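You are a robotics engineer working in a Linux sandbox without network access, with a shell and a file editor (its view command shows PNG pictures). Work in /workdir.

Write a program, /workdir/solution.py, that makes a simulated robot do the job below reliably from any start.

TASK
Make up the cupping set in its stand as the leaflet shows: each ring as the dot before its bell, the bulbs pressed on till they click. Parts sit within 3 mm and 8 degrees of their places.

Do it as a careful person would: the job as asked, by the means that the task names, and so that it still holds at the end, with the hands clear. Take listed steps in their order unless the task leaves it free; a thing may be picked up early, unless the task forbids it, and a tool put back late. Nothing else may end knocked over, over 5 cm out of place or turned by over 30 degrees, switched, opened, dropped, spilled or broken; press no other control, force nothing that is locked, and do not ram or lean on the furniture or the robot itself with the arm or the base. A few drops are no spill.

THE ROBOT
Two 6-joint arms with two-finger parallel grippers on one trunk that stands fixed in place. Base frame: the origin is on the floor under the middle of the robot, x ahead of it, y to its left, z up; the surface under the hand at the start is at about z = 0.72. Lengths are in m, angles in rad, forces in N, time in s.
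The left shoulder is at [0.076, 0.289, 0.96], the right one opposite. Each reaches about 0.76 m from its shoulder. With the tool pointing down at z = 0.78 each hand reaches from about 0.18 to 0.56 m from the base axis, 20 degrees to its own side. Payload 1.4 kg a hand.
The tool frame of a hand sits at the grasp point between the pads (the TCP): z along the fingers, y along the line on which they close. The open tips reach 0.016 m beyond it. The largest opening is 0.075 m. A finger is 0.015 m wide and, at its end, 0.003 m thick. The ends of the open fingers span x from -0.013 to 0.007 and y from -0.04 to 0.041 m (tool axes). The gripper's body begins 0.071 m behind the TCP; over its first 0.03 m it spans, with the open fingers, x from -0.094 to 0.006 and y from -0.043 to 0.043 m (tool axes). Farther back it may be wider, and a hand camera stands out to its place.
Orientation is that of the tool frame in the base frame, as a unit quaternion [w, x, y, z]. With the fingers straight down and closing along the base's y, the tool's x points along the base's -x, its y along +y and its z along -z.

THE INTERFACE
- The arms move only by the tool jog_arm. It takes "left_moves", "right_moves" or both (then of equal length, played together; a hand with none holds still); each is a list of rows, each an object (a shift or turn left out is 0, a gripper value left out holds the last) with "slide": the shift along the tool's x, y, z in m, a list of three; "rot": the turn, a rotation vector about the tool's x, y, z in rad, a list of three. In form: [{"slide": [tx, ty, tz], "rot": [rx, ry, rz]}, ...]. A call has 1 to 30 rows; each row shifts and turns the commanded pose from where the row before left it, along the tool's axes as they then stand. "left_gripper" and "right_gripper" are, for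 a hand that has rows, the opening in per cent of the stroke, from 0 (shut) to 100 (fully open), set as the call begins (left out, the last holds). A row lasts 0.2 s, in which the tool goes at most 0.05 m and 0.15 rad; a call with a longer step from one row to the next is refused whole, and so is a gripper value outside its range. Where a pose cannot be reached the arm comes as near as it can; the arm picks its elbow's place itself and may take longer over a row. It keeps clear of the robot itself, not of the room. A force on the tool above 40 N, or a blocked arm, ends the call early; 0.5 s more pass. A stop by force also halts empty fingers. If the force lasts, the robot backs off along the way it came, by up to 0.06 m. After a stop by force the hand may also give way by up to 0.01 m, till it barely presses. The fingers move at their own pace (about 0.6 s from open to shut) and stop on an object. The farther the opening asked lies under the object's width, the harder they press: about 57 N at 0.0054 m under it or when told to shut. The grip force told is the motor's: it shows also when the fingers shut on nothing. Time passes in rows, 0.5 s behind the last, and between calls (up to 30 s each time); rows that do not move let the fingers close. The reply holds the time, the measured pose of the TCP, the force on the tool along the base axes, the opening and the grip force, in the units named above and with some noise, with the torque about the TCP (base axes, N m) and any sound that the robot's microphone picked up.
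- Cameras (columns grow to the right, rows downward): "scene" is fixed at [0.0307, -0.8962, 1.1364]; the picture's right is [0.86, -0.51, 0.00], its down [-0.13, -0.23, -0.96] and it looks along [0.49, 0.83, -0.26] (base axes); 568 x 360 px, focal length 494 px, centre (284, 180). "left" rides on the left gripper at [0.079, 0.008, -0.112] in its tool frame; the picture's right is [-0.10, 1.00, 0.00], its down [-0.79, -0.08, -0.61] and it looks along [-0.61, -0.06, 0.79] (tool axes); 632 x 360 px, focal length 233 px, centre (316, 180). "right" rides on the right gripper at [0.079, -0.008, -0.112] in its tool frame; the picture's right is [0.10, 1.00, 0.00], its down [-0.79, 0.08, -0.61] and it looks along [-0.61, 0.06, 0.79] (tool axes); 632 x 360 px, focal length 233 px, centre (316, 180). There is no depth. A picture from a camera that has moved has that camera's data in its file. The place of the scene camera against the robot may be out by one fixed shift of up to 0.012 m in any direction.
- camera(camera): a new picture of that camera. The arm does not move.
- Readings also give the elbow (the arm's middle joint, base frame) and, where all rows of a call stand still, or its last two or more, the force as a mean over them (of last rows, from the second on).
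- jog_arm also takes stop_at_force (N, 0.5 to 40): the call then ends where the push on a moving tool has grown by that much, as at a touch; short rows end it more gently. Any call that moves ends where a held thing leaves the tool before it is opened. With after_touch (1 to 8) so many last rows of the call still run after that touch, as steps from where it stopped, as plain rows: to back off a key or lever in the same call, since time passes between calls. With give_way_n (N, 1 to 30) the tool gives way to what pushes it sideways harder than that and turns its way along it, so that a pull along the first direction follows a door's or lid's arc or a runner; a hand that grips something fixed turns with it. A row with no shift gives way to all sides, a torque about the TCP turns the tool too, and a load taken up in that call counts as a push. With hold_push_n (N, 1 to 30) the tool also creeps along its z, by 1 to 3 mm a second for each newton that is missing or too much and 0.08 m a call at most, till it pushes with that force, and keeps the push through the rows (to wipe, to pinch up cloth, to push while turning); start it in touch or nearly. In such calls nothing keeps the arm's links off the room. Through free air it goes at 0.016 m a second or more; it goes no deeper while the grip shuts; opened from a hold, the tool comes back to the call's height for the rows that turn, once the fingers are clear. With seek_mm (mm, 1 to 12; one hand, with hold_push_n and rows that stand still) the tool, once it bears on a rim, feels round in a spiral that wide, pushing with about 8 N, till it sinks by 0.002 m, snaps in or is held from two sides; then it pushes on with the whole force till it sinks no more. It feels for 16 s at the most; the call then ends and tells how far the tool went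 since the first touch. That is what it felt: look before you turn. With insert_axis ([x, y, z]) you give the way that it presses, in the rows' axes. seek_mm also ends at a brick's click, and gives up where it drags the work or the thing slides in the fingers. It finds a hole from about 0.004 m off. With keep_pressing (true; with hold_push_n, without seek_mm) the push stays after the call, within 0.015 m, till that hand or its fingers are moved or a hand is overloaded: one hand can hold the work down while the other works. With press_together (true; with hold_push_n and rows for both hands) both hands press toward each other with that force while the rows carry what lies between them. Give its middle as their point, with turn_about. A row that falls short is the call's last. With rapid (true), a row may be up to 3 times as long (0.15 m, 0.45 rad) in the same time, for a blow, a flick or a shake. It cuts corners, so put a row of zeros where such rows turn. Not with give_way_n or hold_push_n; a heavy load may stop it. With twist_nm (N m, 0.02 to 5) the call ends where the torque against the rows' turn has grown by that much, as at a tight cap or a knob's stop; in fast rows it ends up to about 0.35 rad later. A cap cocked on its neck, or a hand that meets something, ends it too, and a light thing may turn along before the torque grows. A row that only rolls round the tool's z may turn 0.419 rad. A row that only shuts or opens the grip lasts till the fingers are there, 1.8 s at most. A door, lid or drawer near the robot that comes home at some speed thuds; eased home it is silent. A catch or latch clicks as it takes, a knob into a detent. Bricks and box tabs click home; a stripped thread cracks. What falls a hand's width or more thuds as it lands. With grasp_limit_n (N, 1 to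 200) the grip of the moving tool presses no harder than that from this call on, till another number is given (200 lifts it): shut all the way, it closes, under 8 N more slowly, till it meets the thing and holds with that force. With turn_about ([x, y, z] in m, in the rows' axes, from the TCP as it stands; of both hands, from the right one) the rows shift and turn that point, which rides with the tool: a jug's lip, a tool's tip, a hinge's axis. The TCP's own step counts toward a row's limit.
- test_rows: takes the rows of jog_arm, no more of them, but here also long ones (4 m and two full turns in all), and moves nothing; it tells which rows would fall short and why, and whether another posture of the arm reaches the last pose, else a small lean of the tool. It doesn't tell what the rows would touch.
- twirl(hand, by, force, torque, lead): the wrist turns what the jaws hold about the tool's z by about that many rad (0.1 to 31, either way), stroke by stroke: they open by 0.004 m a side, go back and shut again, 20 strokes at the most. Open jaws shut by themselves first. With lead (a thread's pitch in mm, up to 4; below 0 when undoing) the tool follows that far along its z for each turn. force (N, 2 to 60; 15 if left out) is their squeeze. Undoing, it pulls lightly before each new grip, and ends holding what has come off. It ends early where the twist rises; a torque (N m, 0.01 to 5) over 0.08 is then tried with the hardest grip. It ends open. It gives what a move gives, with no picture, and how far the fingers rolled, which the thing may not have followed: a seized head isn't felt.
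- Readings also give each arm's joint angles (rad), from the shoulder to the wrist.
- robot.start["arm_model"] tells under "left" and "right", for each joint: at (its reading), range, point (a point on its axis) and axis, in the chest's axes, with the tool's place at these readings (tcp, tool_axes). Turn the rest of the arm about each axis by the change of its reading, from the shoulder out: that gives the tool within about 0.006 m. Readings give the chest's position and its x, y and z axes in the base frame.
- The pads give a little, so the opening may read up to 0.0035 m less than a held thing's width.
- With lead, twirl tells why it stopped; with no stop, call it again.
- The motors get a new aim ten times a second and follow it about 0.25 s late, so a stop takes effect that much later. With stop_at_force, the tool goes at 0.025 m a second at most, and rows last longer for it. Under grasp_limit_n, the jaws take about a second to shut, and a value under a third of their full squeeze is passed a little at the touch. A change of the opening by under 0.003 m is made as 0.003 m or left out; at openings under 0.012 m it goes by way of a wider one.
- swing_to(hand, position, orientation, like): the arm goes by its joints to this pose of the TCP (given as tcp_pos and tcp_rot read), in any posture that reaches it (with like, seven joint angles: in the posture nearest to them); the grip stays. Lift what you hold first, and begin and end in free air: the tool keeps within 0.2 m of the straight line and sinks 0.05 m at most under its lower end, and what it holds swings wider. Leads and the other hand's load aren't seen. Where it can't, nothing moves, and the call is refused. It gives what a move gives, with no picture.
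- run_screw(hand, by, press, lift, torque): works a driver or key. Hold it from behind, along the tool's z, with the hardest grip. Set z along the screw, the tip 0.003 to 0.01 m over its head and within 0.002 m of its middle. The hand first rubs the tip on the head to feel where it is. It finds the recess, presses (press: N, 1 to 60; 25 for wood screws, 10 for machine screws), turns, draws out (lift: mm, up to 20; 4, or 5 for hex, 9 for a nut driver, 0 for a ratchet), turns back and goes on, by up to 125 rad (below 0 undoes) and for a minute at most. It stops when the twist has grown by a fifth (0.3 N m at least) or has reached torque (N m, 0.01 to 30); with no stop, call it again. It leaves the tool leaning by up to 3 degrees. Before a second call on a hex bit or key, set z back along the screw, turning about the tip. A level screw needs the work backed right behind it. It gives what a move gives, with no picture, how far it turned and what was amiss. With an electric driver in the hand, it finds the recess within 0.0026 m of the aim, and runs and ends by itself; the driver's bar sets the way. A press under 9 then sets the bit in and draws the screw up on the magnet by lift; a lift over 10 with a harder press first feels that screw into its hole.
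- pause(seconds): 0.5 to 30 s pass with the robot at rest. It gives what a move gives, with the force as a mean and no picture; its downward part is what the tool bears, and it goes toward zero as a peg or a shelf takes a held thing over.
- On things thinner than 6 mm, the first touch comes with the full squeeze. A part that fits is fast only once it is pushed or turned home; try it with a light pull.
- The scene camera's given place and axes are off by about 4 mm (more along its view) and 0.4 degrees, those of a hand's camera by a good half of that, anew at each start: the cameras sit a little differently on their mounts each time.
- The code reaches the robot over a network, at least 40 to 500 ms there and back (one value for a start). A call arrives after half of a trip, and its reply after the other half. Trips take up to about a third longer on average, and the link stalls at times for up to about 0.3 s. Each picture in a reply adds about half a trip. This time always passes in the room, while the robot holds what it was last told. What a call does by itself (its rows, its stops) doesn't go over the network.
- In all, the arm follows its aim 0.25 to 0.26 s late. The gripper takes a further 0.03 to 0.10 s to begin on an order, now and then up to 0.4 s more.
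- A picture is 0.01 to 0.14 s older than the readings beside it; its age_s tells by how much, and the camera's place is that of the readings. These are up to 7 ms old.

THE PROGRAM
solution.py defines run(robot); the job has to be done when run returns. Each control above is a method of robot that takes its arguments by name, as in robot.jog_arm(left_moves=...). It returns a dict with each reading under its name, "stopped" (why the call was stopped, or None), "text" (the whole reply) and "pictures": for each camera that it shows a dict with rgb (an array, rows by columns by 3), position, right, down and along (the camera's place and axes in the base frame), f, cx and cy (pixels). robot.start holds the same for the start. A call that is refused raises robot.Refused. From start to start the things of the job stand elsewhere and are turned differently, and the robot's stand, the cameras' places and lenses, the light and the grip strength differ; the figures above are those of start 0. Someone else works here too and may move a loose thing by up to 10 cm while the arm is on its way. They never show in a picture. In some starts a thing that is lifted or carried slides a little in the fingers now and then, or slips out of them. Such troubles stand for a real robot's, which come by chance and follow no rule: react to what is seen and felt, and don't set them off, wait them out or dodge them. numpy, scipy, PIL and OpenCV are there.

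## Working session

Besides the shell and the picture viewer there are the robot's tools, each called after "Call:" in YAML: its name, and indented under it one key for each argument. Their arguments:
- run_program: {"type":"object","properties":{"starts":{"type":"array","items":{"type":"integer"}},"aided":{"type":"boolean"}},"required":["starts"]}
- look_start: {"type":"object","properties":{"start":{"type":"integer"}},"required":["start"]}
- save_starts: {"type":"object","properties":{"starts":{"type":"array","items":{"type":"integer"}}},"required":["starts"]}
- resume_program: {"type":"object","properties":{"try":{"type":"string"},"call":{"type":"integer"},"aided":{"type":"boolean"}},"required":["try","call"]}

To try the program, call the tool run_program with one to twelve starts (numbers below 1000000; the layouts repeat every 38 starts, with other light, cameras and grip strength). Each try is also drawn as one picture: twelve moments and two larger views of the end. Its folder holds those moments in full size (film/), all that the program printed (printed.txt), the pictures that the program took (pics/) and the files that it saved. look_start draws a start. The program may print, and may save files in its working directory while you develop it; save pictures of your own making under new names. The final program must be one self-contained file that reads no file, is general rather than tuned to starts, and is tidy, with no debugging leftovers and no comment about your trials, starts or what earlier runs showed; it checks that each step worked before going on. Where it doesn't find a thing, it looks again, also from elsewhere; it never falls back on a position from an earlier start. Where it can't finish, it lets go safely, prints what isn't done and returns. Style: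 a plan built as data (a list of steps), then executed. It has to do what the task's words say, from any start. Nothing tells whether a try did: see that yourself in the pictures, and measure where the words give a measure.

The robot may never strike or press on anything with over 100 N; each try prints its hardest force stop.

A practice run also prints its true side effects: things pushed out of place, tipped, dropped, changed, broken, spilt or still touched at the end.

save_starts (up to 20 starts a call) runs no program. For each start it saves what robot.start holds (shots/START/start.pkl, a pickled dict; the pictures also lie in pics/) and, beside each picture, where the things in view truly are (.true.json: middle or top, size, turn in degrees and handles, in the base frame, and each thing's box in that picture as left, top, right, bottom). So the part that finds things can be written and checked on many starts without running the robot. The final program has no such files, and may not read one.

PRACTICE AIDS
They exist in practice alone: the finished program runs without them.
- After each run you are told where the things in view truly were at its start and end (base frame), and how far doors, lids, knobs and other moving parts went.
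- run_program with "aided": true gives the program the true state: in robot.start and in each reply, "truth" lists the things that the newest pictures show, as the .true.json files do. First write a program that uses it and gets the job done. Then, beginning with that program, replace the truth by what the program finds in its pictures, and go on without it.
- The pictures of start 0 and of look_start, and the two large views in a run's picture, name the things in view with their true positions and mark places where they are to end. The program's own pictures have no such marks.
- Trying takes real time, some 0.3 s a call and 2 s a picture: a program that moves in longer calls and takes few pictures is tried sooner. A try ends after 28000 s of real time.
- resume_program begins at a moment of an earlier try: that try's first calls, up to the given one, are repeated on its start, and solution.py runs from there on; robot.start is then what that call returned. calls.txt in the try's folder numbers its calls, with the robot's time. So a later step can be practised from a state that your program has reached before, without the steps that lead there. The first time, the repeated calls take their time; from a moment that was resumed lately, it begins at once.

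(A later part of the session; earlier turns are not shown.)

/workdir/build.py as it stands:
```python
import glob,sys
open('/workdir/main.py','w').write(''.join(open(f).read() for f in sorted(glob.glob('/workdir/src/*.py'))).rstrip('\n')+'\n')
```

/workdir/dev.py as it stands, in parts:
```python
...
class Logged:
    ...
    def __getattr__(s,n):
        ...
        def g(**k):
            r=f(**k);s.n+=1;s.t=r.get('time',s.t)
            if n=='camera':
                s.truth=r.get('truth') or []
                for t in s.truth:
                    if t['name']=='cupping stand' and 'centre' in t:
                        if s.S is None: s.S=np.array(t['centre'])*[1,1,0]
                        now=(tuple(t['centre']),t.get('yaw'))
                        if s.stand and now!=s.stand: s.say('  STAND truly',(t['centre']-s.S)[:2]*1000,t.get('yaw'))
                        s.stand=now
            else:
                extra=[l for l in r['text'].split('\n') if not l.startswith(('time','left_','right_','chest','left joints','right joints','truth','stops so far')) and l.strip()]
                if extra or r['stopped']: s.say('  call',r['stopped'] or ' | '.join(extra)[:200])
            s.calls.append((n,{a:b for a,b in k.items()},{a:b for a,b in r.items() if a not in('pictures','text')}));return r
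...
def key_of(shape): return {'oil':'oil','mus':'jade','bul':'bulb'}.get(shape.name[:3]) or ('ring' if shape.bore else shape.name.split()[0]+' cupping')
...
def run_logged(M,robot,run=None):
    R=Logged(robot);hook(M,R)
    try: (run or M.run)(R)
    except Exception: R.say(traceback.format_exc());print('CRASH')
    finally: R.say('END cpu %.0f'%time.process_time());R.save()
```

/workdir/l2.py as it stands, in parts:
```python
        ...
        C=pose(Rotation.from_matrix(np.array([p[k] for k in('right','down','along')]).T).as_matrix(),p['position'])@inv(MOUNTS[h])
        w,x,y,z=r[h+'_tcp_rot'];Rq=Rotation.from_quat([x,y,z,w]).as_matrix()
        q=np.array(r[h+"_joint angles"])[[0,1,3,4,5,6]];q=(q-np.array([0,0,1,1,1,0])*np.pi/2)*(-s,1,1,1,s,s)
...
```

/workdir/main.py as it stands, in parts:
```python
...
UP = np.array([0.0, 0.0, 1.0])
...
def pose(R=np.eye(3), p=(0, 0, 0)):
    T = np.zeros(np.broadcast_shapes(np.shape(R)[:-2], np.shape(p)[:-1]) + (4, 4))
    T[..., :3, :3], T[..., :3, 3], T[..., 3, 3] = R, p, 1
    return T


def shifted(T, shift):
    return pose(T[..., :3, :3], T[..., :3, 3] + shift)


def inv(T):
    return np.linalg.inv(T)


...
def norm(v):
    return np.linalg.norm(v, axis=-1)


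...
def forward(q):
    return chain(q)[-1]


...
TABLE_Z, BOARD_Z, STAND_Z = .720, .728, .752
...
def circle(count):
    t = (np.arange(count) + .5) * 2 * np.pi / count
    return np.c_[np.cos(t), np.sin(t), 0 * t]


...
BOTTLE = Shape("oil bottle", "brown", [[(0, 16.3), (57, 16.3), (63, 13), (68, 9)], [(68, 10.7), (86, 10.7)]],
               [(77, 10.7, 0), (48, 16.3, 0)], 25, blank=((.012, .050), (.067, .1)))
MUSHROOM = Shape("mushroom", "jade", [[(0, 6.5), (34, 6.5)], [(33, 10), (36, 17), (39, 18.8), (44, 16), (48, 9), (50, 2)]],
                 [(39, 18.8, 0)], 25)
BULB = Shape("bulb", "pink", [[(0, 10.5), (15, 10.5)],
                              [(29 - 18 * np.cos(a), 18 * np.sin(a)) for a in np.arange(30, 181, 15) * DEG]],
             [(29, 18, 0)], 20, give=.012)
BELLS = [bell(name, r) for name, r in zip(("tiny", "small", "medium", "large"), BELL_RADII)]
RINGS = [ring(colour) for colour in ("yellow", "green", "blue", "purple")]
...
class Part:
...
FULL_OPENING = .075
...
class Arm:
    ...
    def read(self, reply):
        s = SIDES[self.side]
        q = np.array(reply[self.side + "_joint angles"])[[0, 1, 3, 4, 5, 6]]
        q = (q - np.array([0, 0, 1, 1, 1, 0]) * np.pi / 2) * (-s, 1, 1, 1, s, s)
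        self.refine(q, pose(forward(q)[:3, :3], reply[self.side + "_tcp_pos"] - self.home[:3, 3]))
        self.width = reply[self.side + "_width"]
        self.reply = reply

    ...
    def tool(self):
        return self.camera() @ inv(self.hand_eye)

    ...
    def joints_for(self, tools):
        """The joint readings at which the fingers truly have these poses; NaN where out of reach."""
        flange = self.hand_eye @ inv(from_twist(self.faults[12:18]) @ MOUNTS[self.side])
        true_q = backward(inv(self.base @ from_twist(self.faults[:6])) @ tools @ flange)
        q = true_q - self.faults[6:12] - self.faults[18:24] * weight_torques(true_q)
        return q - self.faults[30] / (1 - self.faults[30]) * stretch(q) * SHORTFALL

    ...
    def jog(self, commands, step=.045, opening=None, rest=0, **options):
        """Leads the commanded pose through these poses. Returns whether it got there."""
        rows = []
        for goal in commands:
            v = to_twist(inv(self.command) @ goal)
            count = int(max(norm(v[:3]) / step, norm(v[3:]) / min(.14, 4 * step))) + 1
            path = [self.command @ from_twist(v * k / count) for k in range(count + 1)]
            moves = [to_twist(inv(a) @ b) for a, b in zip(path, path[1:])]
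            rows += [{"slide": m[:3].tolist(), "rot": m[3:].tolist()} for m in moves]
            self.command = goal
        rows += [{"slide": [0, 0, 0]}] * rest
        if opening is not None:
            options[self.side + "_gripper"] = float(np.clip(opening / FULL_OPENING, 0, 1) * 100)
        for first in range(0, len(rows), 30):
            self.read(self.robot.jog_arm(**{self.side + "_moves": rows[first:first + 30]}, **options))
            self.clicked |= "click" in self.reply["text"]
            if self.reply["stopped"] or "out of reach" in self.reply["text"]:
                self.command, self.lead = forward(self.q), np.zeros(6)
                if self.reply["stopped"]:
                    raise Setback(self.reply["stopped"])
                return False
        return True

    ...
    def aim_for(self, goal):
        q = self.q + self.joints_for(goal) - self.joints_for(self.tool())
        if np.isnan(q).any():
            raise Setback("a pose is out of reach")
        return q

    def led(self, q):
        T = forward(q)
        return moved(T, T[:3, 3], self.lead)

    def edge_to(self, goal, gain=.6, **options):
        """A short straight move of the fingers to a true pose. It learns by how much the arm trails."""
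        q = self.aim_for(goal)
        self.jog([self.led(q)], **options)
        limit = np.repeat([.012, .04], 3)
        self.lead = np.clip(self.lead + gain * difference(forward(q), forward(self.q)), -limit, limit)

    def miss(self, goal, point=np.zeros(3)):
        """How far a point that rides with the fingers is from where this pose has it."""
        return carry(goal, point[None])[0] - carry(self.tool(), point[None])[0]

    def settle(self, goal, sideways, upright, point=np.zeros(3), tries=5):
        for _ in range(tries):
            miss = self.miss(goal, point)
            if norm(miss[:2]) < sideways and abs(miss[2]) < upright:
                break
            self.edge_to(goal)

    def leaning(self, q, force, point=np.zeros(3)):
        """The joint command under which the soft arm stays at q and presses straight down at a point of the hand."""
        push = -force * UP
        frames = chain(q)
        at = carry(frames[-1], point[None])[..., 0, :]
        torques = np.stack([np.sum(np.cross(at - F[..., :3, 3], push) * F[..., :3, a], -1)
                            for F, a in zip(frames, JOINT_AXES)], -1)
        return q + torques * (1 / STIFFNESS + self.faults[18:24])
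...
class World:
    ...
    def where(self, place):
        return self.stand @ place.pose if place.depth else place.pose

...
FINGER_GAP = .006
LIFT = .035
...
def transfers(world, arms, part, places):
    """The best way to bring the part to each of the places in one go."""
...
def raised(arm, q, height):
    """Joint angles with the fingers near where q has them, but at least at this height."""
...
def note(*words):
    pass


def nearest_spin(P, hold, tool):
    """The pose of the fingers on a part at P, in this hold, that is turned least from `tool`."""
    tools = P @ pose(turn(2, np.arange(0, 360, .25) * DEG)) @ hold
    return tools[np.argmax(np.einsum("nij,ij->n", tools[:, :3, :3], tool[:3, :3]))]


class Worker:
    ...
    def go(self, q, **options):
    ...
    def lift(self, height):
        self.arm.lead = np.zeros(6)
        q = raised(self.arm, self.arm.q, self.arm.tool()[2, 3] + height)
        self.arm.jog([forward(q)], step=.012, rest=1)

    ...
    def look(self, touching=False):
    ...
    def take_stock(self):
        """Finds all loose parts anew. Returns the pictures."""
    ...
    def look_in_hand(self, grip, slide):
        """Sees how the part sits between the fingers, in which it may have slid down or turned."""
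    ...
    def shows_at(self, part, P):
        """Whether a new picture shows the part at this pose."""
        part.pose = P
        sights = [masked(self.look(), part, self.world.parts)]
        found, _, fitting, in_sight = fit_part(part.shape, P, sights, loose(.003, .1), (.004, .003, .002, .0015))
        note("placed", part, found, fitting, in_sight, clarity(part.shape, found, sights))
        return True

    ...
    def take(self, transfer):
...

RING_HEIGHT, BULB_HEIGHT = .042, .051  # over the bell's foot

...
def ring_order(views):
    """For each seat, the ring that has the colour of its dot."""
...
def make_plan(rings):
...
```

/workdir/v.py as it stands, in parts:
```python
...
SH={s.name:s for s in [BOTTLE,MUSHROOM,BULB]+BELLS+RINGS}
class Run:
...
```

View /workdir/tmp/a.png

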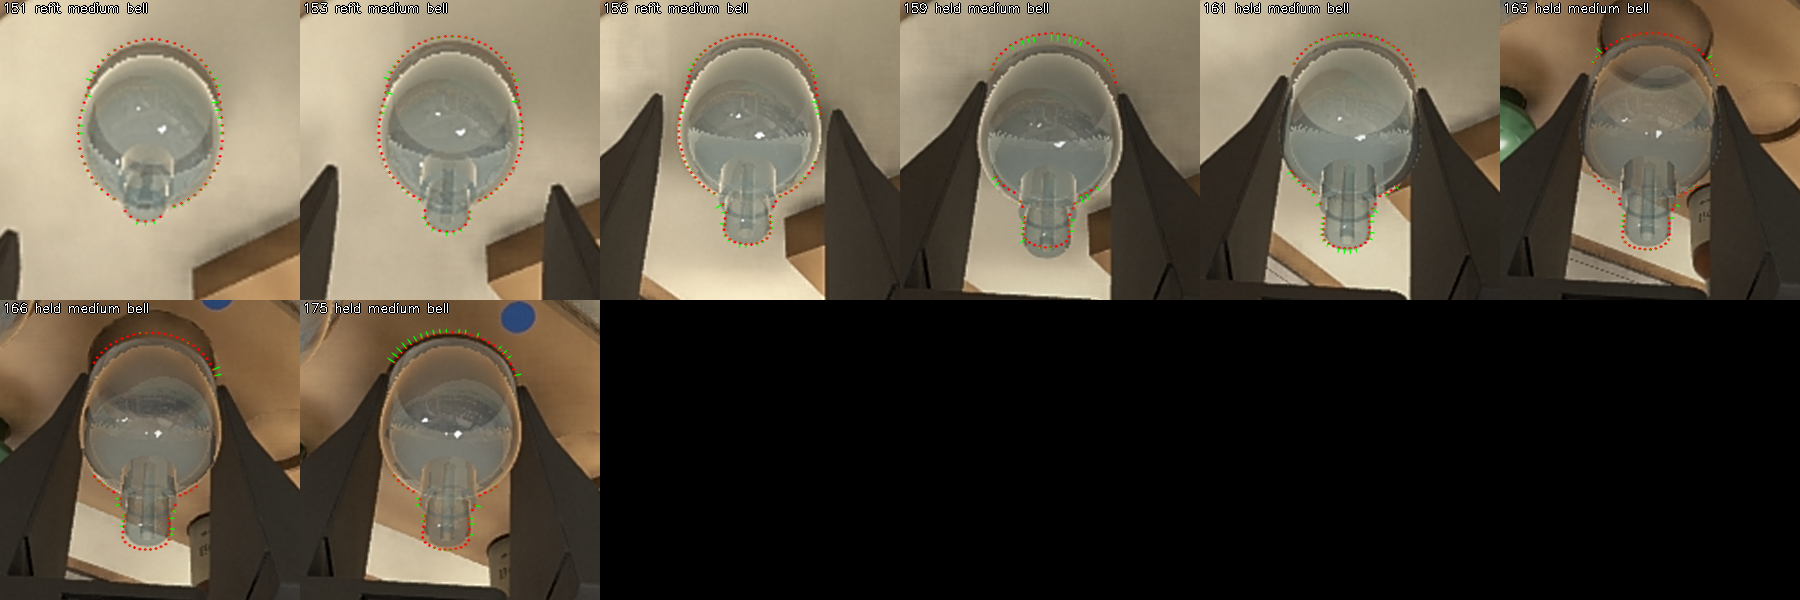

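```bash
cd /workdir && cat > t18.py <<'E'
from v import *
import dev
for d in sys.argv[1:]:
    R=Run(d)
    for n,v in R.V.items():
        if v['touching'] and v['held'] and 'ring' not in v['held']:
            sh=SH[v['held']];T=[t for t in v['truth'] if dev.key_of(sh) in t['name']]
            P=v['C']@inv(v['hand_eye'])@v['in_hand'];mid=P[:3,3]+P[:3,2]*sh.height/2
            if not T: continue
            t=min(T,key=lambda t:norm(t['centre']-R.S-mid));c=t['centre']-R.S
            seats=np.array([(SEAT_X,y) for y in SEAT_Y]+[BOTTLE_HOLE[:2],MUSHROOM_HOLE[:2]]);k=np.argmin(norm(seats-c[:2]))
            F=[c for c in R.calls[:n] if c[0]=='jog_arm'][-1][2][v['h']+'_contact_force']
            print(n,v['held'][:8],'true off',(c[:2]-seats[k])*1000,'foot z %.0f'%((c[2]-sh.height/2-STAND_Z)*1000),'t',t['tilt'],'| est',(P[:2,3]-seats[k])*1000,'%.1f'%((P[2,3]-STAND_Z)*1000),'F',F)
E
python t18.py 018_start0 018_start1
```

```text
59 oil bott true off [ 0. -0.] foot z -10 t 1 | est [2.7 1.7] -11.3 F [0.3, 0.4, 1.0]
69 oil bott true off [ 0. -0.] foot z -13 t 1 | est [2.5 1.8] -14.8 F [-0.3, -1.5, -0.2]
98 mushroom true off [0. 1.] foot z -1 t 2 | est [ 3.5 -2.5] -1.3 F [-0.7, -0.1, 0.3]
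107 mushroom true off [1. 1.] foot z 0 t 2 | est [ 4.3 -2.3] -0.7 F [-4.0, 1.9, 2.1]
116 mushroom true off [0. 0.] foot z -16 t 3 | est [ 3.5 -3.8] -16.2 F [-1.9, 1.6, 0.3]
145 large be true off [-0.  1.] foot z -7 t 1 | est [-0.7  0.2] -6.7 F [-2.6, -0.4, 1.2]
172 medium b true off [1. 1.] foot z -3 t 1 | est [-1.   0.4] -1.6 F [1.9, -0.2, 4.0]
182 medium b true off [2. 1.] foot z -1 t 1 | est [1.  0.5] 0.2 F [1.2, 0.9, 3.1]
191 medium b true off [3. 2.] foot z 0 t 1 | est [1.5 1.4] 0.4 F [0.5, 0.3, 2.0]
202 medium b true off [-0. -0.] foot z -3 t 1 | est [-1.3 -0.2] -1.8 F [-2.0, -1.0, 3.8]
211 medium b true off [2. 2.] foot z 0 t 1 | est [0.7 2.3] 0.4 F [3.4, 1.4, 4.4]
220 medium b true off [ 3. -0.] foot z 0 t 2 | est [ 2.2 -0.3] 0.3 F [2.5, 1.2, 1.5]
229 medium b true off [4. 2.] foot z 0 t 1 | est [3.  1.6] 0.4 F [2.9, 1.1, 3.3]
238 medium b true off [-1. -1.] foot z -2 t 2 | est [-2.6 -0.9] -1.6 F [0.8, 0.8, 2.6]
249 medium b true off [-156.  -82.] foot z -32 t 1 | est [-156.8  -83.9] -31.6 F [-1.5, -0.6, 6.0]
306 medium b true off [ 2. -0.] foot z -2 t 21 | est [-0.1 -0.9] -3.4 F [1.4, 0.9, 1.4]
316 medium b true off [3. 3.] foot z -2 t 20 | est [1.7 2.1] -4.2 F [2.2, 1.5, 2.3]
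342 tiny bel true off [-0.  0.] foot z -3 t 1 | est [-1.3  1.2] -3.0 F [-0.9, 1.2, 1.3]
348 tiny bel true off [ 3. -2.] foot z 0 t 2 | est [ 1.6 -1. ] -0.3 F [-2.5, 1.3, 2.8]
356 tiny bel true off [ 3. -2.] foot z 0 t 2 | est [ 1.5 -0.8] -0.4 F [0.6, 0.2, 3.3]
366 tiny bel true off [ 1. -2.] foot z -1 t 3 | est [ 0.1 -1. ] -0.8 F [-1.1, 0.3, 1.3]
374 tiny bel true off [2. 1.] foot z -1 t 2 | est [-0.3  2.2] -0.5 F [-2.1, 1.3, 3.6]
383 tiny bel true off [ 2. -5.] foot z 0 t 2 | est [ 0.6 -3.4] -0.4 F [-1.2, 0.6, 1.4]
393 tiny bel true off [ 6. -2.] foot z 0 t 2 | est [ 4.  -0.9] -0.3 F [1.4, -0.3, 4.1]
403 tiny bel true off [-1.  0.] foot z -1 t 2 | est [-2.7  1. ] -0.5 F [-1.5, 2.2, 1.7]
416 tiny bel true off [-36.  91.] foot z -24 t 1 | est [-37.9  92.5] -23.3 F [-5.1, 3.1, 2.4]
469 tiny bel true off [-1.  0.] foot z -6 t 1 | est [-2.5  1.7] -6.7 F [-5.9, 4.1, 1.4]
496 small be true off [ 1. -1.] foot z -1 t 1 | est [ 0.4 -0.3] -0.5 F [1.2, -0.2, 3.9]
505 small be true off [1. 0.] foot z -1 t 1 | est [0.5 0.4] -1.1 F [1.2, -1.0, 1.4]
515 small be true off [2. 2.] foot z -1 t 1 | est [0.6 2.7] -1.0 F [-1.4, 1.8, 2.7]
524 small be true off [-1. -2.] foot z -1 t 1 | est [-1.7 -0.7] -1.2 F [-2.0, 1.5, 1.5]
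534 small be true off [2. 1.] foot z -1 t 1 | est [0.8 2.1] -1.0 F [0.1, -0.5, 2.9]
541 small be true off [-0. -2.] foot z -1 t 1 | est [-0.6 -0.3] -0.4 F [-0.1, 1.5, 3.4]
550 small be true off [ 7. -2.] foot z 0 t 1 | est [ 6.  -1.2] 0.1 F [-2.0, 0.8, 0.3]
559 small be true off [-3. -2.] foot z 2 t 2 | est [-3.7 -0.8] 1.4 F [-0.9, 0.2, -0.1]
572 small be true off [-198.   91.] foot z -32 t 1 | est [-198.1   91.6] -32.1 F [-0.8, 0.9, 4.7]
91 oil bott true off [-1.  0.] foot z -14 t 0 | est [ 4.4 -0.8] -14.7 F [-2.2, 0.4, 0.7]
125 mushroom true off [-1.  0.] foot z -13 t 1 | est [ 1.  -0.8] -14.2 F [-1.7, 0.6, 0.7]
153 tiny bel true off [ 1. -1.] foot z -1 t 2 | est [ 0.6 -0.2] -1.0 F [-3.9, 0.7, 4.0]
160 tiny bel true off [-0.  0.] foot z -1 t 2 | est [0.2 0.5] -1.1 F [-1.2, -0.3, 1.5]
169 tiny bel true off [ 4. -1.] foot z 0 t 3 | est [ 3.5 -0.6] -0.2 F [0.3, 0.7, 3.3]
177 tiny bel true off [-0.  1.] foot z -6 t 3 | est [-0.4  1. ] -5.5 F [-0.6, -0.6, 0.9]
205 large be true off [2. 2.] foot z -1 t 1 | est [0.8 0.9] 0.1 F [2.5, 2.0, 2.7]
214 large be true off [3. 2.] foot z -1 t 1 | est [1.3 0.3] 0.1 F [0.0, -0.3, 3.5]
222 large be true off [4. 2.] foot z 0 t 1 | est [2.3 0.7] 0.2 F [2.0, 1.2, 3.8]
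229 large be true off [3. 2.] foot z 3 t 2 | est [1.5 0.6] 3.4 F [1.0, -0.5, 1.1]
238 large be true off [1. 3.] foot z 0 t 1 | est [-0.6  1.8] 0.4 F [4.0, 1.9, 1.5]
247 large be true off [4. 0.] foot z 0 t 1 | est [ 2.9 -0.8] 0.7 F [-2.3, -1.4, 0.8]
254 large be true off [6. 4.] foot z 0 t 1 | est [4.6 3. ] 1.1 F [4.9, 2.2, 6.2]
264 large be true off [-0.  1.] foot z -5 t 2 | est [-1.7 -0.5] -4.7 F [0.3, 0.2, 0.1]
291 medium b true off [1. 1.] foot z -6 t 0 | est [1.  1.3] -6.9 F [0.7, -0.3, 2.7]
322 small be true off [-0.  0.] foot z -8 t 0 | est [1.6 0.1] -7.8 F [-0.6, -0.1, 1.8]
490 bulb true off [-1.  1.] foot z 44 t 0 | est [0.  1.3] 43.4 F [-0.1, -0.2, 0.2]
505 bulb true off [4. 2.] foot z 72 t 6 | est [-1.4 -1.3] 41.6 F [0.6, 0.8, -0.1]
522 bulb true off [7. 4.] foot z 72 t 5 | est [1.8 0.8] 42.2 F [2.1, 0.8, -0.9]
539 bulb true off [4. 3.] foot z 76 t 6 | est [-0.5 -0.3] 46.2 F [0.5, 0.6, 0.6]
556 bulb true off [3. 5.] foot z 74 t 5 | est [-1.6  1.9] 43.5 F [0.3, 0.0, -0.1]
574 bulb true off [6. 1.] foot z 72 t 5 | est [ 1. -2.] 41.7 F [0.2, -0.8, 0.2]
589 bulb true off [8. 6.] foot z 73 t 5 | est [2.8 2.3] 42.6 F [-1.1, -0.8, -0.2]
604 bulb true off [2. 1.] foot z 77 t 6 | est [-2.9 -2.5] 45.7 F [1.2, 0.0, -0.9]
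626 bulb true off [  30. -120.] foot z 29 t 6 | est [  23.9 -121.8] -2.4 F [-1.0, -0.6, 8.0]
706 bulb true off [-0. -2.] foot z 43 t 0 | est [ 1.9 -1.3] 44.0 F [-1.0, 0.5, 1.5]
726 bulb true off [-171.  -71.] foot z 20 t 3 | est [-170.4  -73.7] 18.1 F [0.4, -1.5, 3.2]
```

```bash
cd /workdir && sed -i 's/"click" in self.reply/"heard: snap" in self.reply/' src/e_arm.py && sed -i 's/RING_HEIGHT, BULB_HEIGHT = .042, .051/RING_HEIGHT, BULB_HEIGHT = .040, .0505/' src/h_steps.py && python build.py && cat > e19.py <<'E'
from main import *
import main,dev
def run(R):
    W=Worker(R);w=W.world
    w.parts=[Part(shape) for shape in [BOTTLE, MUSHROOM] + BELLS + RINGS + [BULB] * 4]
    plan=make_plan(ring_order(W.take_stock()))
    rng=np.random.default_rng(int(abs(R.start['left_tcp_pos'][0])*1e5))
    steps=[s for s in plan if s.stage in(2,3)]
    opts=[]
    for s in steps:
        p=[p for p in w.parts if p.shape is s.shape][0]
        if p.pose is not None: opts.append((transfers(w,W.arms,p,[s.place])[0].cost+rng.random(),s,p))
    for _,s,part in sorted(opts,key=lambda o:o[0])[:3]:
        t=transfers(w,W.arms,part,[s.place])[0];main.note('=====',t)
        if not W.take(t): continue
        arm,place=W.arm,s.place;shift=np.zeros(3)
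        def goal(h): return shifted(nearest_spin(w.where(place),inv(W.in_hand),t.leave),UP*h+shift)
        def true():
            W.look(touching=True)
            c=[x for x in R.truth if dev.key_of(part.shape) in x['name']][0];S=[x for x in R.truth if x['name']=='cupping stand'][0]
            return np.r_[(np.array(c['centre'])-S['centre']-place.pose[:3,3])[:2],c['centre'][2]-part.shape.height/2-STAND_Z]*1000,c['tilt']
        def height(): return -arm.miss(goal(0),W.in_hand[:3,3])[2]
        W.go(raised(arm,arm.joints_for(goal(0)),goal(place.depth+.03)[2,3]),step=.035);W.look_in_hand(t.hold.grip,.003)
        arm.edge_to(goal(place.depth+.016),step=.008)
        variants=[(1.5,0),(3,0),(6,0),(6,1)]*3
        for k,(F,seek) in enumerate(variants+[(3,0)]):
            a=rng.random()*6.28;shift=np.array([np.cos(a),np.sin(a),0])*[.001,.002,.003,0][k//4]
            arm.edge_to(goal(place.depth+.009),step=.005);W.look_in_hand(t.hold.grip,.002)
            arm.edge_to(goal(place.depth+.005),step=.005)
            arm.settle(goal(place.depth+.004),.0008,.003,W.in_hand[:3,3],3)
            out=[];t0=R.t;foot=W.in_hand[:3,3]
            q=arm.aim_for(goal(place.depth-.001))
            arm.jog([arm.led(q),arm.led(arm.leaning(q,F,foot))],step=.002,rest=1)
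            c,tilt=true();out.append('%s'%c)
            for radii in ((.002,.003),(.004,.005),(.006,.007),(.008,.009)):
                if c[2]<-4.5: break
                if seek:
                    ax=(-arm.tool()[2,:3]).tolist()
                    try: arm.jog([],rest=3,hold_push_n=8,seek_mm=4,insert_axis=ax)
                    except Setback as e: out.append(str(e))
                else:
                    base=arm.led(arm.leaning(arm.aim_for(goal(height())),F,foot))
                    arm.jog([shifted(base,r*p) for r in radii for p in circle(8)]+[base],step=.01,rest=1)
                c,tilt=true();out.append('%s'%c)
                if seek: break
            R.say('TRIAL',part.shape.name[:5],'F',F,'seek',seek,'shift %.0f'%(norm(shift)*1000),' '.join(out),'tilt',tilt,'%.0fs'%(R.t-t0),'OK' if c[2]<-4.5 else 'FAIL')
            if k==12: break
            if seek and len(out)>1:
                arm.command=forward(arm.leaning(arm.q,8,foot));arm.lead*=0
            arm.jog([arm.led(arm.aim_for(goal(height())))],step=.005)
            arm.edge_to(goal(place.depth+.012),0,step=.005)
            if seek and len(out)>1:
                arm.edge_to(goal(place.depth+.03),0,step=.01)
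                r=arm.reply;arm.read(R.swing_to(hand=arm.side,position=r[arm.side+'_tcp_pos'],orientation=r[arm.side+'_tcp_rot']));arm.command=forward(arm.q);W.look()
        arm.jog([arm.led(arm.aim_for(goal(height())))],step=.005)
        arm.jog([],opening=min(t.hold.width+2*FINGER_GAP,FULL_OPENING),rest=3)
        W.held,part.placed,part.pose=None,True,w.where(place);W.lift(LIFT);W.shows_at(part,w.where(place));W.lift(.025)
E
cat > solution.py <<'E'
import sys; sys.path.insert(0,'/workdir')
import main,dev,e19
def run(robot): dev.run_logged(main,robot,e19.run)
E
python -c "import e19"
```

```text
(no output)
```

Call:
run_program:
  starts: [0,1,9,15]
  aided: true

```text
start 0: the program ran to its end; ended at 453 s after 279 calls; force stops 1, the hardest at 40 N; side effects: cupping tiny is still touched; picture: runs/019_start0/film.png
truly, at the start (base frame, m): tiny cupping bell middle [0.49, 0.116, 0.759], turned -70.0 degrees; size ring middle [0.355, 0.016, 0.731], turned 131.0 degrees; small cupping bell middle [0.547, 0.14, 0.759], turned -90.0 degrees; size ring middle [0.311, -0.097, 0.725], turned 90.0 degrees; medium cupping bell middle [0.555, -0.26, 0.759], turned -90.0 degrees; size ring middle [0.296, -0.037, 0.725], turned 108.0 degrees; large cupping bell middle [0.478, -0.26, 0.759], turned -90.0 degrees; size ring middle [0.295, -0.159, 0.725], turned 162.0 degrees; glide oil bottle middle [0.613, -0.173, 0.771], turned -79.0 degrees; jade mushroom middle [0.623, 0.072, 0.753], turned -147.0 degrees; suction bulb middle [0.406, 0.238, 0.736], turned -102.0 degrees; suction bulb middle [0.37, 0.091, 0.744], turned 2.0 degrees; suction bulb middle [0.417, -0.241, 0.744], turned 77.0 degrees; suction bulb middle [0.411, -0.343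, 0.736], turned -145.0 degrees; cupping stand middle [0.51, -0.06, 0.74], turned -90.0 degrees; parts board middle [0.515, -0.06, 0.73], turned -90.0 degrees
truly, at the end (base frame, m): tiny cupping bell middle [0.486, 0.049, 0.777], turned -85.0 degrees; size ring middle [0.355, 0.016, 0.731], turned 132.0 degrees; small cupping bell middle [0.547, 0.14, 0.759], turned -90.0 degrees; size ring middle [0.311, -0.097, 0.725], turned 90.0 degrees; medium cupping bell middle [0.555, -0.26, 0.759], turned -90.0 degrees; size ring middle [0.296, -0.037, 0.725], turned 108.0 degrees; large cupping bell middle [0.489, -0.155, 0.775], turned -76.0 degrees; size ring middle [0.295, -0.159, 0.725], turned 162.0 degrees; glide oil bottle middle [0.613, -0.173, 0.771], turned -79.0 degrees; jade mushroom middle [0.623, 0.072, 0.753], turned -147.0 degrees; suction bulb middle [0.406, 0.238, 0.736], turned -102.0 degrees; suction bulb middle [0.371, 0.097, 0.744], turned 52.0 degrees; suction bulb middle [0.423, -0.241, 0.744], turned 27.0 degrees; suction bulb middle [0.411, -0.343, 0.736], turned -145.0 degrees; cupping stand middle [0.51, -0.06, 0.74], turned -90.0 degrees; parts board middle [0.515, -0.06, 0.73], turned -90.0 degrees
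CRASH

start 1: the program ran to its end; ended at 1038 s after 594 calls; force stops 0; side effects: none; picture: runs/019_start1/film.png
truly, at the start (base frame, m): tiny cupping bell middle [0.479, 0.261, 0.759], turned 134.0 degrees; size ring middle [0.309, 0.346, 0.725], turned -172.0 degrees; small cupping bell middle [0.651, 0.233, 0.759], turned 157.0 degrees; size ring middle [0.312, 0.071, 0.725], turned 20.0 degrees; medium cupping bell middle [0.615, -0.094, 0.759], turned -85.0 degrees; size ring middle [0.316, -0.088, 0.725], turned -29.0 degrees; large cupping bell middle [0.478, -0.11, 0.759], turned -90.0 degrees; size ring middle [0.398, 0.015, 0.735], turned -162.0 degrees; glide oil bottle middle [0.632, -0.029, 0.771], turned 38.0 degrees; jade mushroom middle [0.622, 0.122, 0.753], turned 100.0 degrees; suction bulb middle [0.422, 0.333, 0.744], turned -172.0 degrees; suction bulb middle [0.301, 0.184, 0.736], turned -148.0 degrees; suction bulb middle [0.439, -0.2, 0.736], turned -172.0 degrees; suction bulb middle [0.402, -0.125, 0.751], turned -90.0 degrees; cupping stand middle [0.51, 0.09, 0.74], turned -90.0 degrees; yellow toner plug middle [0.392, -0.234, 0.726], turned 90.0 degrees
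truly, at the end (base frame, m): tiny cupping bell middle [0.489, 0.199, 0.775], turned 120.0 degrees; size ring middle [0.309, 0.346, 0.725], turned -172.0 degrees; small cupping bell middle [0.651, 0.233, 0.759], turned 157.0 degrees; size ring middle [0.312, 0.071, 0.725], turned 20.0 degrees; medium cupping bell middle [0.489, 0.069, 0.775], turned -56.0 degrees; size ring middle [0.316, -0.088, 0.725], turned -29.0 degrees; large cupping bell middle [0.489, -0.005, 0.775], turned -67.0 degrees; size ring middle [0.398, 0.015, 0.735], turned -162.0 degrees; glide oil bottle middle [0.632, -0.029, 0.771], turned 38.0 degrees; jade mushroom middle [0.622, 0.123, 0.753], turned 100.0 degrees; suction bulb middle [0.43, 0.42, 0.739], turned -99.0 degrees; suction bulb middle [0.301, 0.184, 0.736], turned -148.0 degrees; suction bulb middle [0.439, -0.2, 0.736], turned -172.0 degrees; suction bulb middle [0.402, -0.124, 0.751], turned -90.0 degrees; cupping stand middle [0.511, 0.091, 0.74], turned -90.0 degrees; parts board middle [0.515, 0.091, 0.73], turned -90.0 degrees

start 9: the program ran to its end; ended at 1112 s after 644 calls; force stops 0; side effects: none; picture: runs/019_start9/film.png
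truly, at the start (base frame, m): tiny cupping bell middle [0.494, 0.076, 0.759], turned 163.0 degrees; size ring middle [0.361, 0.026, 0.733], turned -67.0 degrees; small cupping bell middle [0.547, 0.09, 0.759], turned -90.0 degrees; size ring middle [0.323, -0.196, 0.725], turned 176.0 degrees; medium cupping bell middle [0.636, -0.045, 0.759], turned 28.0 degrees; size ring middle [0.302, -0.077, 0.725], turned 110.0 degrees; large cupping bell middle [0.51, -0.343, 0.759], turned 24.0 degrees; size ring middle [0.281, -0.144, 0.725], turned -54.0 degrees; glide oil bottle middle [0.627, -0.17, 0.771], turned 39.0 degrees; jade mushroom middle [0.631, 0.039, 0.753], turned -25.0 degrees; suction bulb middle [0.422, -0.043, 0.744], turned -18.0 degrees; suction bulb middle [0.392, 0.196, 0.736], turned 38.0 degrees; suction bulb middle [0.402, -0.255, 0.751], turned -90.0 degrees; suction bulb middle [0.402, -0.325, 0.751], turned -90.0 degrees; yellow toner plug middle [0.392, -0.434, 0.726], turned 90.0 degrees; purple toner plug middle [0.392, -0.477, 0.726], turned 90.0 degrees
truly, at the end (base frame, m): tiny cupping bell middle [0.49, -0.002, 0.775], turned 159.0 degrees; size ring middle [0.362, 0.026, 0.733], turned -67.0 degrees; small cupping bell middle [0.49, -0.064, 0.775], turned -111.0 degrees; size ring middle [0.323, -0.196, 0.725], turned 176.0 degrees; medium cupping bell middle [0.637, -0.045, 0.759], turned 28.0 degrees; size ring middle [0.302, -0.077, 0.725], turned 110.0 degrees; large cupping bell middle [0.489, -0.207, 0.775], turned 43.0 degrees; size ring middle [0.281, -0.144, 0.725], turned -54.0 degrees; glide oil bottle middle [0.628, -0.17, 0.771], turned 38.0 degrees; jade mushroom middle [0.632, 0.039, 0.753], turned -25.0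 degrees; suction bulb middle [0.423, -0.044, 0.744], turned -18.0 degrees; suction bulb middle [0.392, 0.196, 0.736], turned 38.0 degrees; suction bulb middle [0.403, -0.255, 0.751], turned -90.0 degrees; suction bulb middle [0.403, -0.325, 0.751], turned -90.0 degrees; cupping stand middle [0.512, -0.111, 0.74], turned -90.0 degrees; parts board middle [0.516, -0.11, 0.73], turned -90.0 degrees

start 15: the program ran to its end; ended at 1079 s after 587 calls; force stops 0; side effects: none; picture: runs/019_start15/film.png
truly, at the start (base frame, m): tiny cupping bell middle [0.463, 0.264, 0.759], turned -163.0 degrees; size ring middle [0.298, 0.276, 0.725], turned 20.0 degrees; small cupping bell middle [0.596, 0.307, 0.759], turned 17.0 degrees; size ring middle [0.398, -0.179, 0.725], turned 164.0 degrees; medium cupping bell middle [0.555, -0.11, 0.759], turned -90.0 degrees; size ring middle [0.395, 0.077, 0.735], turned 32.0 degrees; large cupping bell middle [0.478, -0.11, 0.759], turned -90.0 degrees; size ring middle [0.286, 0.002, 0.725], turned 83.0 degrees; glide oil bottle middle [0.655, 0.063, 0.771], turned -121.0 degrees; jade mushroom middle [0.638, -0.004, 0.753], turned 85.0 degrees; suction bulb middle [0.355, 0.377, 0.736], turned 138.0 degrees; suction bulb middle [0.32, 0.142, 0.736], turned 8.0 degrees; suction bulb middle [0.402, -0.055, 0.751], turned -90.0 degrees; suction bulb middle [0.402, -0.125, 0.751], turned -90.0 degrees; cupping stand middle [0.51, 0.09, 0.74], turned -90.0 degrees; parts board middle [0.515, 0.09, 0.73], turned -90.0 degrees
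truly, at the end (base frame, m): tiny cupping bell middle [0.463, 0.264, 0.759], turned -163.0 degrees; size ring middle [0.298, 0.276, 0.725], turned 20.0 degrees; small cupping bell middle [0.397, 0.147, 0.744], turned 80.0 degrees; medium cupping bell middle [0.491, 0.069, 0.78], turned -67.0 degrees; size ring middle [0.395, 0.078, 0.735], turned 30.0 degrees; large cupping bell middle [0.489, -0.006, 0.775], turned -76.0 degrees; size ring middle [0.286, 0.002, 0.725], turned 83.0 degrees; glide oil bottle middle [0.655, 0.063, 0.771], turned -121.0 degrees; jade mushroom middle [0.638, -0.004, 0.753], turned 85.0 degrees; suction bulb middle [0.355, 0.377, 0.736], turned 138.0 degrees; suction bulb middle [0.32, 0.142, 0.736], turned 8.0 degrees; suction bulb middle [0.402, -0.055, 0.751], turned -90.0 degrees; suction bulb middle [0.402, -0.125, 0.751], turned -90.0 degrees; cupping stand middle [0.511, 0.089, 0.74], turned -90.0 degrees; parts board middle [0.515, 0.09, 0.73], turned -90.0 degrees; yellow toner plug middle [0.392, -0.234, 0.726], turned 90.0 degrees
```

```bash
cd /workdir; for s in 0 1 9 15; do echo S$s; grep "TRIAL\|=====\|Setback\|  call\|STAND" runs/019_start$s/out.txt | sed 's/\. / /g; s/\.\]/]/g; s/  */ /g; s/\[ /[/g; s/TRIAL //; s/seek 0 //; s/shift /s/' | cut -d' ' -f3- | cut -c1-130; done
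```

```text
S0
===== large bell right grip 15 0/-11 0/-27 to [-22 -96] cost 0.7 cpu 21
large F 1.5 s1 [-0 1 -6] tilt 0 2s OK
large F 3 s1 [5 1 0] [4 1 0] [4 1 0] [4 1 0] [1 -1 -6] tilt 0 20s OK
large F 6 s1 [-1 1 -6] tilt 1 4s OK
large F 6 seek 1 s1 [-1 -1 -6] tilt 0 3s OK
large F 1.5 s2 [-0 0 -3] [-1 0 -6] tilt 1 6s OK
large F 3 s2 [2 3 0] [2 3 0] [3 3 0] [3 3 0] [3 3 -1] tilt 1 20s FAIL
large F 6 s2 [-0 3 0] [-0 3 0] [-0 3 0] [-0 2 -1] [-2 1 -6] tilt 1 21s OK
large F 6 seek 1 s2 [-1 1 -6] tilt 1 4s OK
large F 1.5 s3 [2 -2 0] [1 -2 0] [1 -1 -6] tilt 1 11s OK
large F 3 s3 [2 4 0] [2 4 0] [3 4 0] [3 4 0] [3 5 0] tilt 1 20s FAIL
large F 6 s3 [5 -3 0] [5 -3 0] [4 -2 0] [4 -2 0] [3 -3 0] tilt 2 21s FAIL
large F 6 seek 1 s3 [-1 -2 -6] tilt 1 4s OK
large F 3 s0 [2 1 -1] [2 1 -1] [2 1 -1] [2 1 -1] [-0 1 -6] tilt 1 20s OK
===== tiny bell left grip 15 10/-18 10/-34 to [-22 108] cost 0.8 cpu 28
tiny F 1.5 s1 [2 -1 0] [1 -1 -1] [-0 0 -6] tilt 1 11s OK
tiny F 3 s1 [-1 1 -6] tilt 1 3s OK
STAND truly [-1 0] -90.0
tiny F 6 s1 [1 0 -1] [1 0 -1] [1 0 -1] [-1 1 -6] tilt 3 17s OK
call the left tool went since the first touch: [-0.0004, -0.0001, -0.0003]
STAND truly [0 0] -90.0
tiny F 6 seek 1 s1 [1 -1 -1] [-0 -1 -1] tilt 4 21s FAIL
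call stopped in row 2 (left hand): the force on the tool passed its limit at 40 N (the readings are from after the stop); the comm
Setback(self.reply["stopped"])
in row 2 (left hand): the force on the tool passed its limit at 40 N (the readings are from after the stop); the commanded pose is
S1
===== tiny bell left grip 15 0/-16 0/-26 to [-22 108] cost 0.7 cpu 20
tiny F 1.5 s1 [-1 0 -3] [-0 0 -7] tilt 1 7s OK
tiny F 3 s1 [-1 0 -7] tilt 1 2s OK
tiny F 6 s1 [2 -2 0] [2 -2 0] [1 -2 0] [1 -2 0] [-0 -2 0] tilt 2 22s FAIL
call the left tool went since the first touch: [-0.0002, -0.0005, -0.0009]
tiny F 6 seek 1 s1 [1 1 0] [1 0 -1] tilt 3 21s FAIL
tiny F 1.5 s2 [-0 1 -1] [-0 1 -6] tilt 2 7s OK
tiny F 3 s2 [1 2 0] [1 2 0] [1 1 -1] [1 2 -1] [1 1 -1] tilt 2 21s FAIL
tiny F 6 s2 [1 -4 0] [1 -4 0] [-0 -3 0] [-0 -4 0] [-0 -4 0] tilt 1 22s FAIL
call the left tool went since the first touch: [-0.0009, -0.0006, -0.0014]
tiny F 6 seek 1 s2 [2 1 -1] [-0 0 -1] tilt 5 21s FAIL
tiny F 1.5 s3 [1 4 0] [1 3 0] [-1 0 -2] [-2 0 -5] tilt 6 16s OK
tiny F 3 s3 [-0 4 0] [1 4 0] [-0 3 0] [-0 2 0] [-2 0 -5] tilt 5 21s OK
tiny F 6 s3 [-4 0 -5] tilt 6 4s OK
tiny F 6 seek 1 s3 [-3 1 -5] tilt 6 4s OK
tiny F 3 s0 [-1 0 -1] [-1 0 -1] [-3 0 -5] tilt 6 12s OK
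===== large bell right grip 15 15/-2 15/-29 to [-22 -96] cost 0.9 cpu 27
large F 1.5 s1 [3 1 -1] [3 1 -1] [3 2 -1] [1 -1 -8] tilt 1 17s OK
large F 3 s1 [-2 -1 -7] tilt 1 3s OK
large F 6 s1 [-1 -2 -7] tilt 1 5s OK
large F 6 seek 1 s1 [-2 0 -7] tilt 1 5s OK
large F 1.5 s2 [-2 1 -3] [-2 0 -5] tilt 2 7s OK
large F 3 s2 [-1 -2 -7] tilt 1 4s OK
large F 6 s2 [-2 1 -7] tilt 1 5s OK
large F 6 seek 1 s2 [-2 0 -7] tilt 1 5s OK
large F 1.5 s3 [4 2 -1] [4 2 -1] [3 2 -1] [1 0 -7] tilt 1 17s OK
large F 3 s3 [-0 4 0] [-0 5 0] [-0 4 0] [-1 4 0] [-0 -2 -7] tilt 1 22s OK
large F 6 s3 [1 3 -1] [1 3 -1] [-2 -1 -3] [-2 -1 -5] tilt 8 19s OK
call the right tool went since the first touch: [0.0004, 0.0001, -0.0015]
large F 6 seek 1 s3 [2 0 -1] [3 0 -1] tilt 3 22s FAIL
large F 3 s0 [-1 1 -4] [-1 1 -4] [-1 1 -4] [-1 1 -5] tilt 1 17s OK
===== medium bell right grip 15 30/-31 30/-19 to [-22 -21] cost 1.4 cpu 32
mediu F 1.5 s1 [3 2 -1] [3 2 -1] [1 1 -2] [-2 -1 -7] tilt 4 17s OK
mediu F 3 s1 [3 4 -1] [2 3 -1] [2 2 -1] [-1 -1 -7] tilt 4 18s OK
mediu F 6 s1 [3 4 -1] [2 2 -1] [1 1 -1] [-1 -1 -7] tilt 2 20s OK
call the right tool went since the first touch: [0.0006, -0.0004, -0.0014]
mediu F 6 seek 1 s1 [1 3 -1] [2 3 -1] tilt 6 24s FAIL
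mediu F 1.5 s2 [3 2 -1] [2 1 -1] [2 1 -1] [-0 -1 -7] tilt 2 17s OK
mediu F 3 s2 [-0 -1 -8] tilt 2 4s OK
STAND truly [0 1] -90.0
mediu F 6 s2 [4 4 -1] [4 4 -1] [4 4 0] [4 3 0] [4 3 0] tilt 2 25s FAIL
call the right tool went since the first touch: [0.0005, 0.0001, -0.0005]
mediu F 6 seek 1 s2 [2 3 -1] [2 3 -1] tilt 4 24s FAIL
STAND truly [1 1] -90.0
mediu F 1.5 s3 [3 5 0] [1 3 -1] [1 3 0] [2 2 -1] [1 2 -1] tilt 2 22s FAIL
mediu F 3 s3 [-0 -1 -8] tilt 0 4s OK
mediu F 6 s3 [-1 -1 -8] tilt 0 6s OK
mediu F 6 seek 1 s3 [-1 0 -8] tilt 0 6s OK
mediu F 3 s0 [2 3 0] [2 3 0] [2 3 0] [1 2 0] [1 2 0] tilt 0 23s FAIL
S9
===== small bell left grip 15 25/-19 25/-35 to [-22 47] cost 1.2 cpu 18
small F 1.5 s1 [2 -2 0] [2 -2 0] [-0 0 -4] [1 -1 -4] [1 -1 -4] tilt 1 22s FAIL
small F 3 s1 [4 0 0] [4 0 0] [4 0 0] [5 -1 0] [-0 0 -4] tilt 2 24s FAIL
small F 6 s1 [-0 1 -4] [-0 1 -4] [-0 1 -4] [-0 1 -4] [-0 0 -4] tilt 1 23s FAIL
call the left tool went since the first touch: [0.0002, -0.001, -0.0001]
small F 6 seek 1 s1 [2 -2 0] [2 -3 0] tilt 2 23s FAIL
small F 1.5 s2 [4 -1 0] [4 -2 0] [3 -3 0] [3 -3 0] [1 -1 -4] tilt 1 22s FAIL
small F 3 s2 [1 1 -4] [1 1 -4] [1 1 -4] [1 1 -4] [2 0 -4] tilt 1 21s FAIL
STAND truly [1 0] -90.0
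small F 6 s2 [-1 -2 -1] [-1 -2 -1] [-0 -2 0] [-0 -2 -1] [-1 0 -4] tilt 1 23s FAIL
STAND truly [0 0] -90.0
STAND truly [1 0] -90.0
call the left tool went since the first touch: [0.0003, -0.0006, -0.0011]
small F 6 seek 1 s2 [4 -1 0] [3 -1 -1] tilt 6 23s FAIL
small F 1.5 s3 [-0 -5 0] [-0 -5 0] [2 -6 0] [-1 -4 0] [-1 -6 0] tilt 1 20s FAIL
small F 3 s3 [1 -3 0] [1 -3 0] [2 -3 0] [2 -4 0] [2 -4 0] tilt 1 21s FAIL
small F 6 s3 [-1 1 -4] [-1 1 -4] [-1 1 -4] [-1 1 -4] [-1 1 -4] tilt 2 23s FAIL
call the left tool went since the first touch: [0.0001, -0.0003, -0.0004]
small F 6 seek 1 s3 [-1 1 -4] [-1 1 -4] tilt 2 23s FAIL
STAND truly [1 -1] -90.0
small F 3 s0 [-1 0 -4] [-0 0 -4] [-0 1 -4] [-0 1 -4] [-0 1 -4] tilt 1 21s FAIL
===== tiny bell left grip 15 20/-10 20/-28 to [-22 108] cost 1.0 cpu 26
tiny F 1.5 s1 [-1 1 -5] tilt 1 3s OK
tiny F 3 s1 [-1 1 -5] tilt 1 3s OK
tiny F 6 s1 [-0 1 -6] tilt 1 5s OK
tiny F 6 seek 1 s1 [-1 1 -5] tilt 1 5s OK
STAND truly [1 0] -90.0
tiny F 1.5 s2 [-1 3 0] [-0 1 -1] [-1 0 -5] tilt 2 11s OK
STAND truly [1 -1] -90.0
tiny F 3 s2 [3 -2 0] [3 -1 0] [3 -2 0] [3 -2 0] [2 -2 0] tilt 2 21s FAIL
tiny F 6 s2 [-3 -3 0] [-3 -3 0] [-3 -3 0] [-2 -3 0] [-2 -2 0] tilt 2 23s FAIL
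call the left tool went since the first touch: [0.0003, -0.0005, -0.0003]
tiny F 6 seek 1 s2 [1 -3 0] [1 -3 0] tilt 4 23s FAIL
tiny F 1.5 s3 [2 4 0] [3 3 0] [3 3 0] [1 1 -1] [1 0 -5] tilt 1 21s OK
tiny F 3 s3 [-2 -2 0] [-2 -2 0] [-2 -3 0] [-2 -3 0] [-2 -2 0] tilt 2 21s FAIL
tiny F 6 s3 [3 -3 0] [3 -3 0] [3 -3 0] [3 -3 0] [3 -3 0] tilt 2 23s FAIL
call the left tool went since the first touch: [0.0036, -0.0036, -0.0051]
tiny F 6 seek 1 s3 [-2 2 0] [4 -3 -4] tilt 10 22s FAIL
tiny F 3 s0 [2 -1 -2] [2 -1 -2] [4 -3 -4] [4 -3 -4] [4 -3 -4] tilt 12 21s FAIL
===== large bell right grip 15 0/-31 0/-25 to [-22 -96] cost 0.7 cpu 33
large F 1.5 s1 [1 0 -7] tilt 0 2s OK
large F 3 s1 [4 1 0] [4 1 0] [4 1 0] [3 0 -1] [2 -1 -7] tilt 1 20s OK
large F 6 s1 [1 2 -1] [-2 0 -7] tilt 1 8s OK
large F 6 seek 1 s1 [-1 0 -7] tilt 2 4s OK
large F 1.5 s2 [-0 0 -2] [-1 -2 -6] tilt 2 6s OK
large F 3 s2 [3 3 0] [3 3 0] [4 3 0] [4 4 0] [3 2 -1] tilt 1 20s FAIL
large F 6 s2 [2 3 -1] [2 3 -1] [2 3 -1] [2 3 -1] [2 3 -1] tilt 4 21s FAIL
call the right tool went since the first touch: [-0.0006, -0.0001, -0.0024]
STAND truly [2 -1] -90.0
large F 6 seek 1 s2 [2 0 -1] [-1 0 -3] tilt 10 21s FAIL
large F 1.5 s3 [-4 2 0] [-5 1 -4] [-5 1 -4] [-5 0 -4] [-5 -1 -4] tilt 11 20s FAIL
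large F 3 s3 [-5 -2 -3] [-5 -3 -4] [-5 -3 -4] [-5 -3 -4] [-5 -3 -4] tilt 11 20s FAIL
large F 6 s3 [-4 0 -3] [-4 0 -4] [-3 0 -5] tilt 9 12s OK
call the right tool went since the first touch: [-0.0002, -0.0006, -0.0009]
large F 6 seek 1 s3 [-2 3 0] [-2 2 0] tilt 8 21s FAIL
large F 3 s0 [-1 0 -3] [-2 -1 -5] tilt 7 7s OK
S15
===== small bell left grip 47 15/-33 15/1 to [-22 47] cost 0.9 cpu 20
small F 1.5 s1 [1 -2 0] [1 -2 0] [1 -3 0] [-0 -2 0] [-1 -1 -8] tilt 1 22s OK
small F 3 s1 [-1 1 -8] tilt 1 3s OK
small F 6 s1 [-1 0 -8] tilt 0 5s OK
small F 6 seek 1 s1 [-1 0 -8] tilt 0 5s OK
small F 1.5 s2 [1 -3 0] [1 -3 0] [1 -3 0] [-0 -3 0] [-1 -1 -8] tilt 0 22s OK
small F 3 s2 [1 3 0] [1 3 0] [-0 2 0] [-1 0 -8] tilt 1 18s OK
small F 6 s2 [-1 0 -8] tilt 1 5s OK
call the left tool went since the first touch: [-0.0004, -0.0002, -0.0011]
small F 6 seek 1 s2 [2 -1 -1] [1 0 -2] tilt 6 22s FAIL
small F 1.5 s3 [-0 -2 -1] [-0 -2 -1] [-0 -2 -1] [1 -1 -1] [1 -1 -1] tilt 11 22s FAIL
small F 3 s3 [5 0 0] [5 0 0] [5 0 0] [5 0 0] [5 -1 -1] tilt 11 23s FAIL
small F 6 s3 [5 -1 0] [5 -2 -1] [5 -2 -1] [4 -1 -1] [3 -1 -1] tilt 13 24s FAIL
call the left tool went since the first touch: [0.0, -0.0006, -0.0003]
small F 6 seek 1 s3 [5 1 0] [5 0 0] tilt 15 22s FAIL
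small F 3 s0 [3 -1 -1] [3 -1 -1] [3 -1 -1] [2 -1 -1] [2 -1 -1] tilt 13 22s FAIL
===== medium bell right grip 15 25/-12 25/-31 to [-22 -21] cost 1.1 cpu 27
mediu F 1.5 s1 [-0 -2 -6] tilt 0 3s OK
mediu F 3 s1 [-1 -3 0] [-1 -3 0] [-1 -3 -1] [-0 -1 -6] tilt 1 18s OK
mediu F 6 s1 [-1 -1 -6] tilt 1 6s OK
mediu F 6 seek 1 s1 [-0 -1 -6] tilt 1 6s OK
mediu F 1.5 s2 [-1 0 -5] tilt 1 3s OK
mediu F 3 s2 [1 -3 0] [1 -3 0] [1 -3 0] [1 -3 0] [-0 -1 -6] tilt 0 23s OK
mediu F 6 s2 [2 -1 -1] [2 -1 -1] [2 -1 -1] [-0 -1 -6] tilt 1 20s OK
call the right tool went since the first touch: [0.0004, 0.0, -0.002]
mediu F 6 seek 1 s2 [-0 -4 -1] [-0 -2 -1] tilt 5 24s FAIL
mediu F 1.5 s3 [1 4 0] [3 3 -4] [3 4 -4] [3 4 -5] tilt 11 17s OK
mediu F 3 s3 [-1 -1 -2] [-0 -1 -2] [-0 -1 -2] [3 2 -5] tilt 10 18s OK
mediu F 6 s3 [3 0 -1] [3 0 -1] [3 1 -3] [4 2 -4] [3 1 -4] tilt 11 25s FAIL
call the right tool went since the first touch: [-0.0005, -0.0008, -0.0028]
mediu F 6 seek 1 s3 [-1 -2 -2] [-2 -3 -1] tilt 5 24s FAIL
mediu F 3 s0 [1 1 -2] [1 1 -2] [2 1 -2] [3 2 -2] [3 2 -2] tilt 20 23s FAIL
===== large bell right grip 15 15/-2 15/-30 to [-22 -96] cost 0.9 cpu 34
large F 1.5 s1 [2 0 -1] [2 0 -1] [-0 0 -8] tilt 0 12s OK
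large F 3 s1 [-0 -2 -8] tilt 1 3s OK
large F 6 s1 [-2 -2 -7] tilt 2 5s OK
large F 6 seek 1 s1 [-1 -2 -7] tilt 2 5s OK
large F 1.5 s2 [2 -4 0] [3 -3 0] [-0 -2 -4] [1 -2 -7] tilt 1 17s OK
large F 3 s2 [-1 -1 -7] tilt 1 3s OK
STAND truly [0 -1] -90.0
large F 6 s2 [-0 -1 -7] tilt 1 5s OK
call stopped in row 3 (right hand): it sank and bears again, or is held from two sides; the commanded pose is now the measured one
large F 6 seek 1 s2 [3 1 -1] stopped in row 3 (right hand): it sank and bears again, or is held from two sides; the commanded pose
STAND truly [0 0] -90.0
large F 1.5 s3 [2 4 0] [2 4 0] [2 3 0] [2 2 -1] [-0 -1 -7] tilt 4 22s OK
large F 3 s3 [-2 -2 -6] tilt 4 3s OK
STAND truly [0 -1] -90.0
STAND truly [1 -1] -90.0
large F 6 s3 [3 -2 0] [3 -1 0] [2 -2 0] [2 -2 0] [2 -2 0] tilt 4 24s FAIL
large F 6 seek 1 s3 [-3 -1 -6] tilt 4 5s OK
large F 3 s0 [-3 0 -6] tilt 3 3s OK
```

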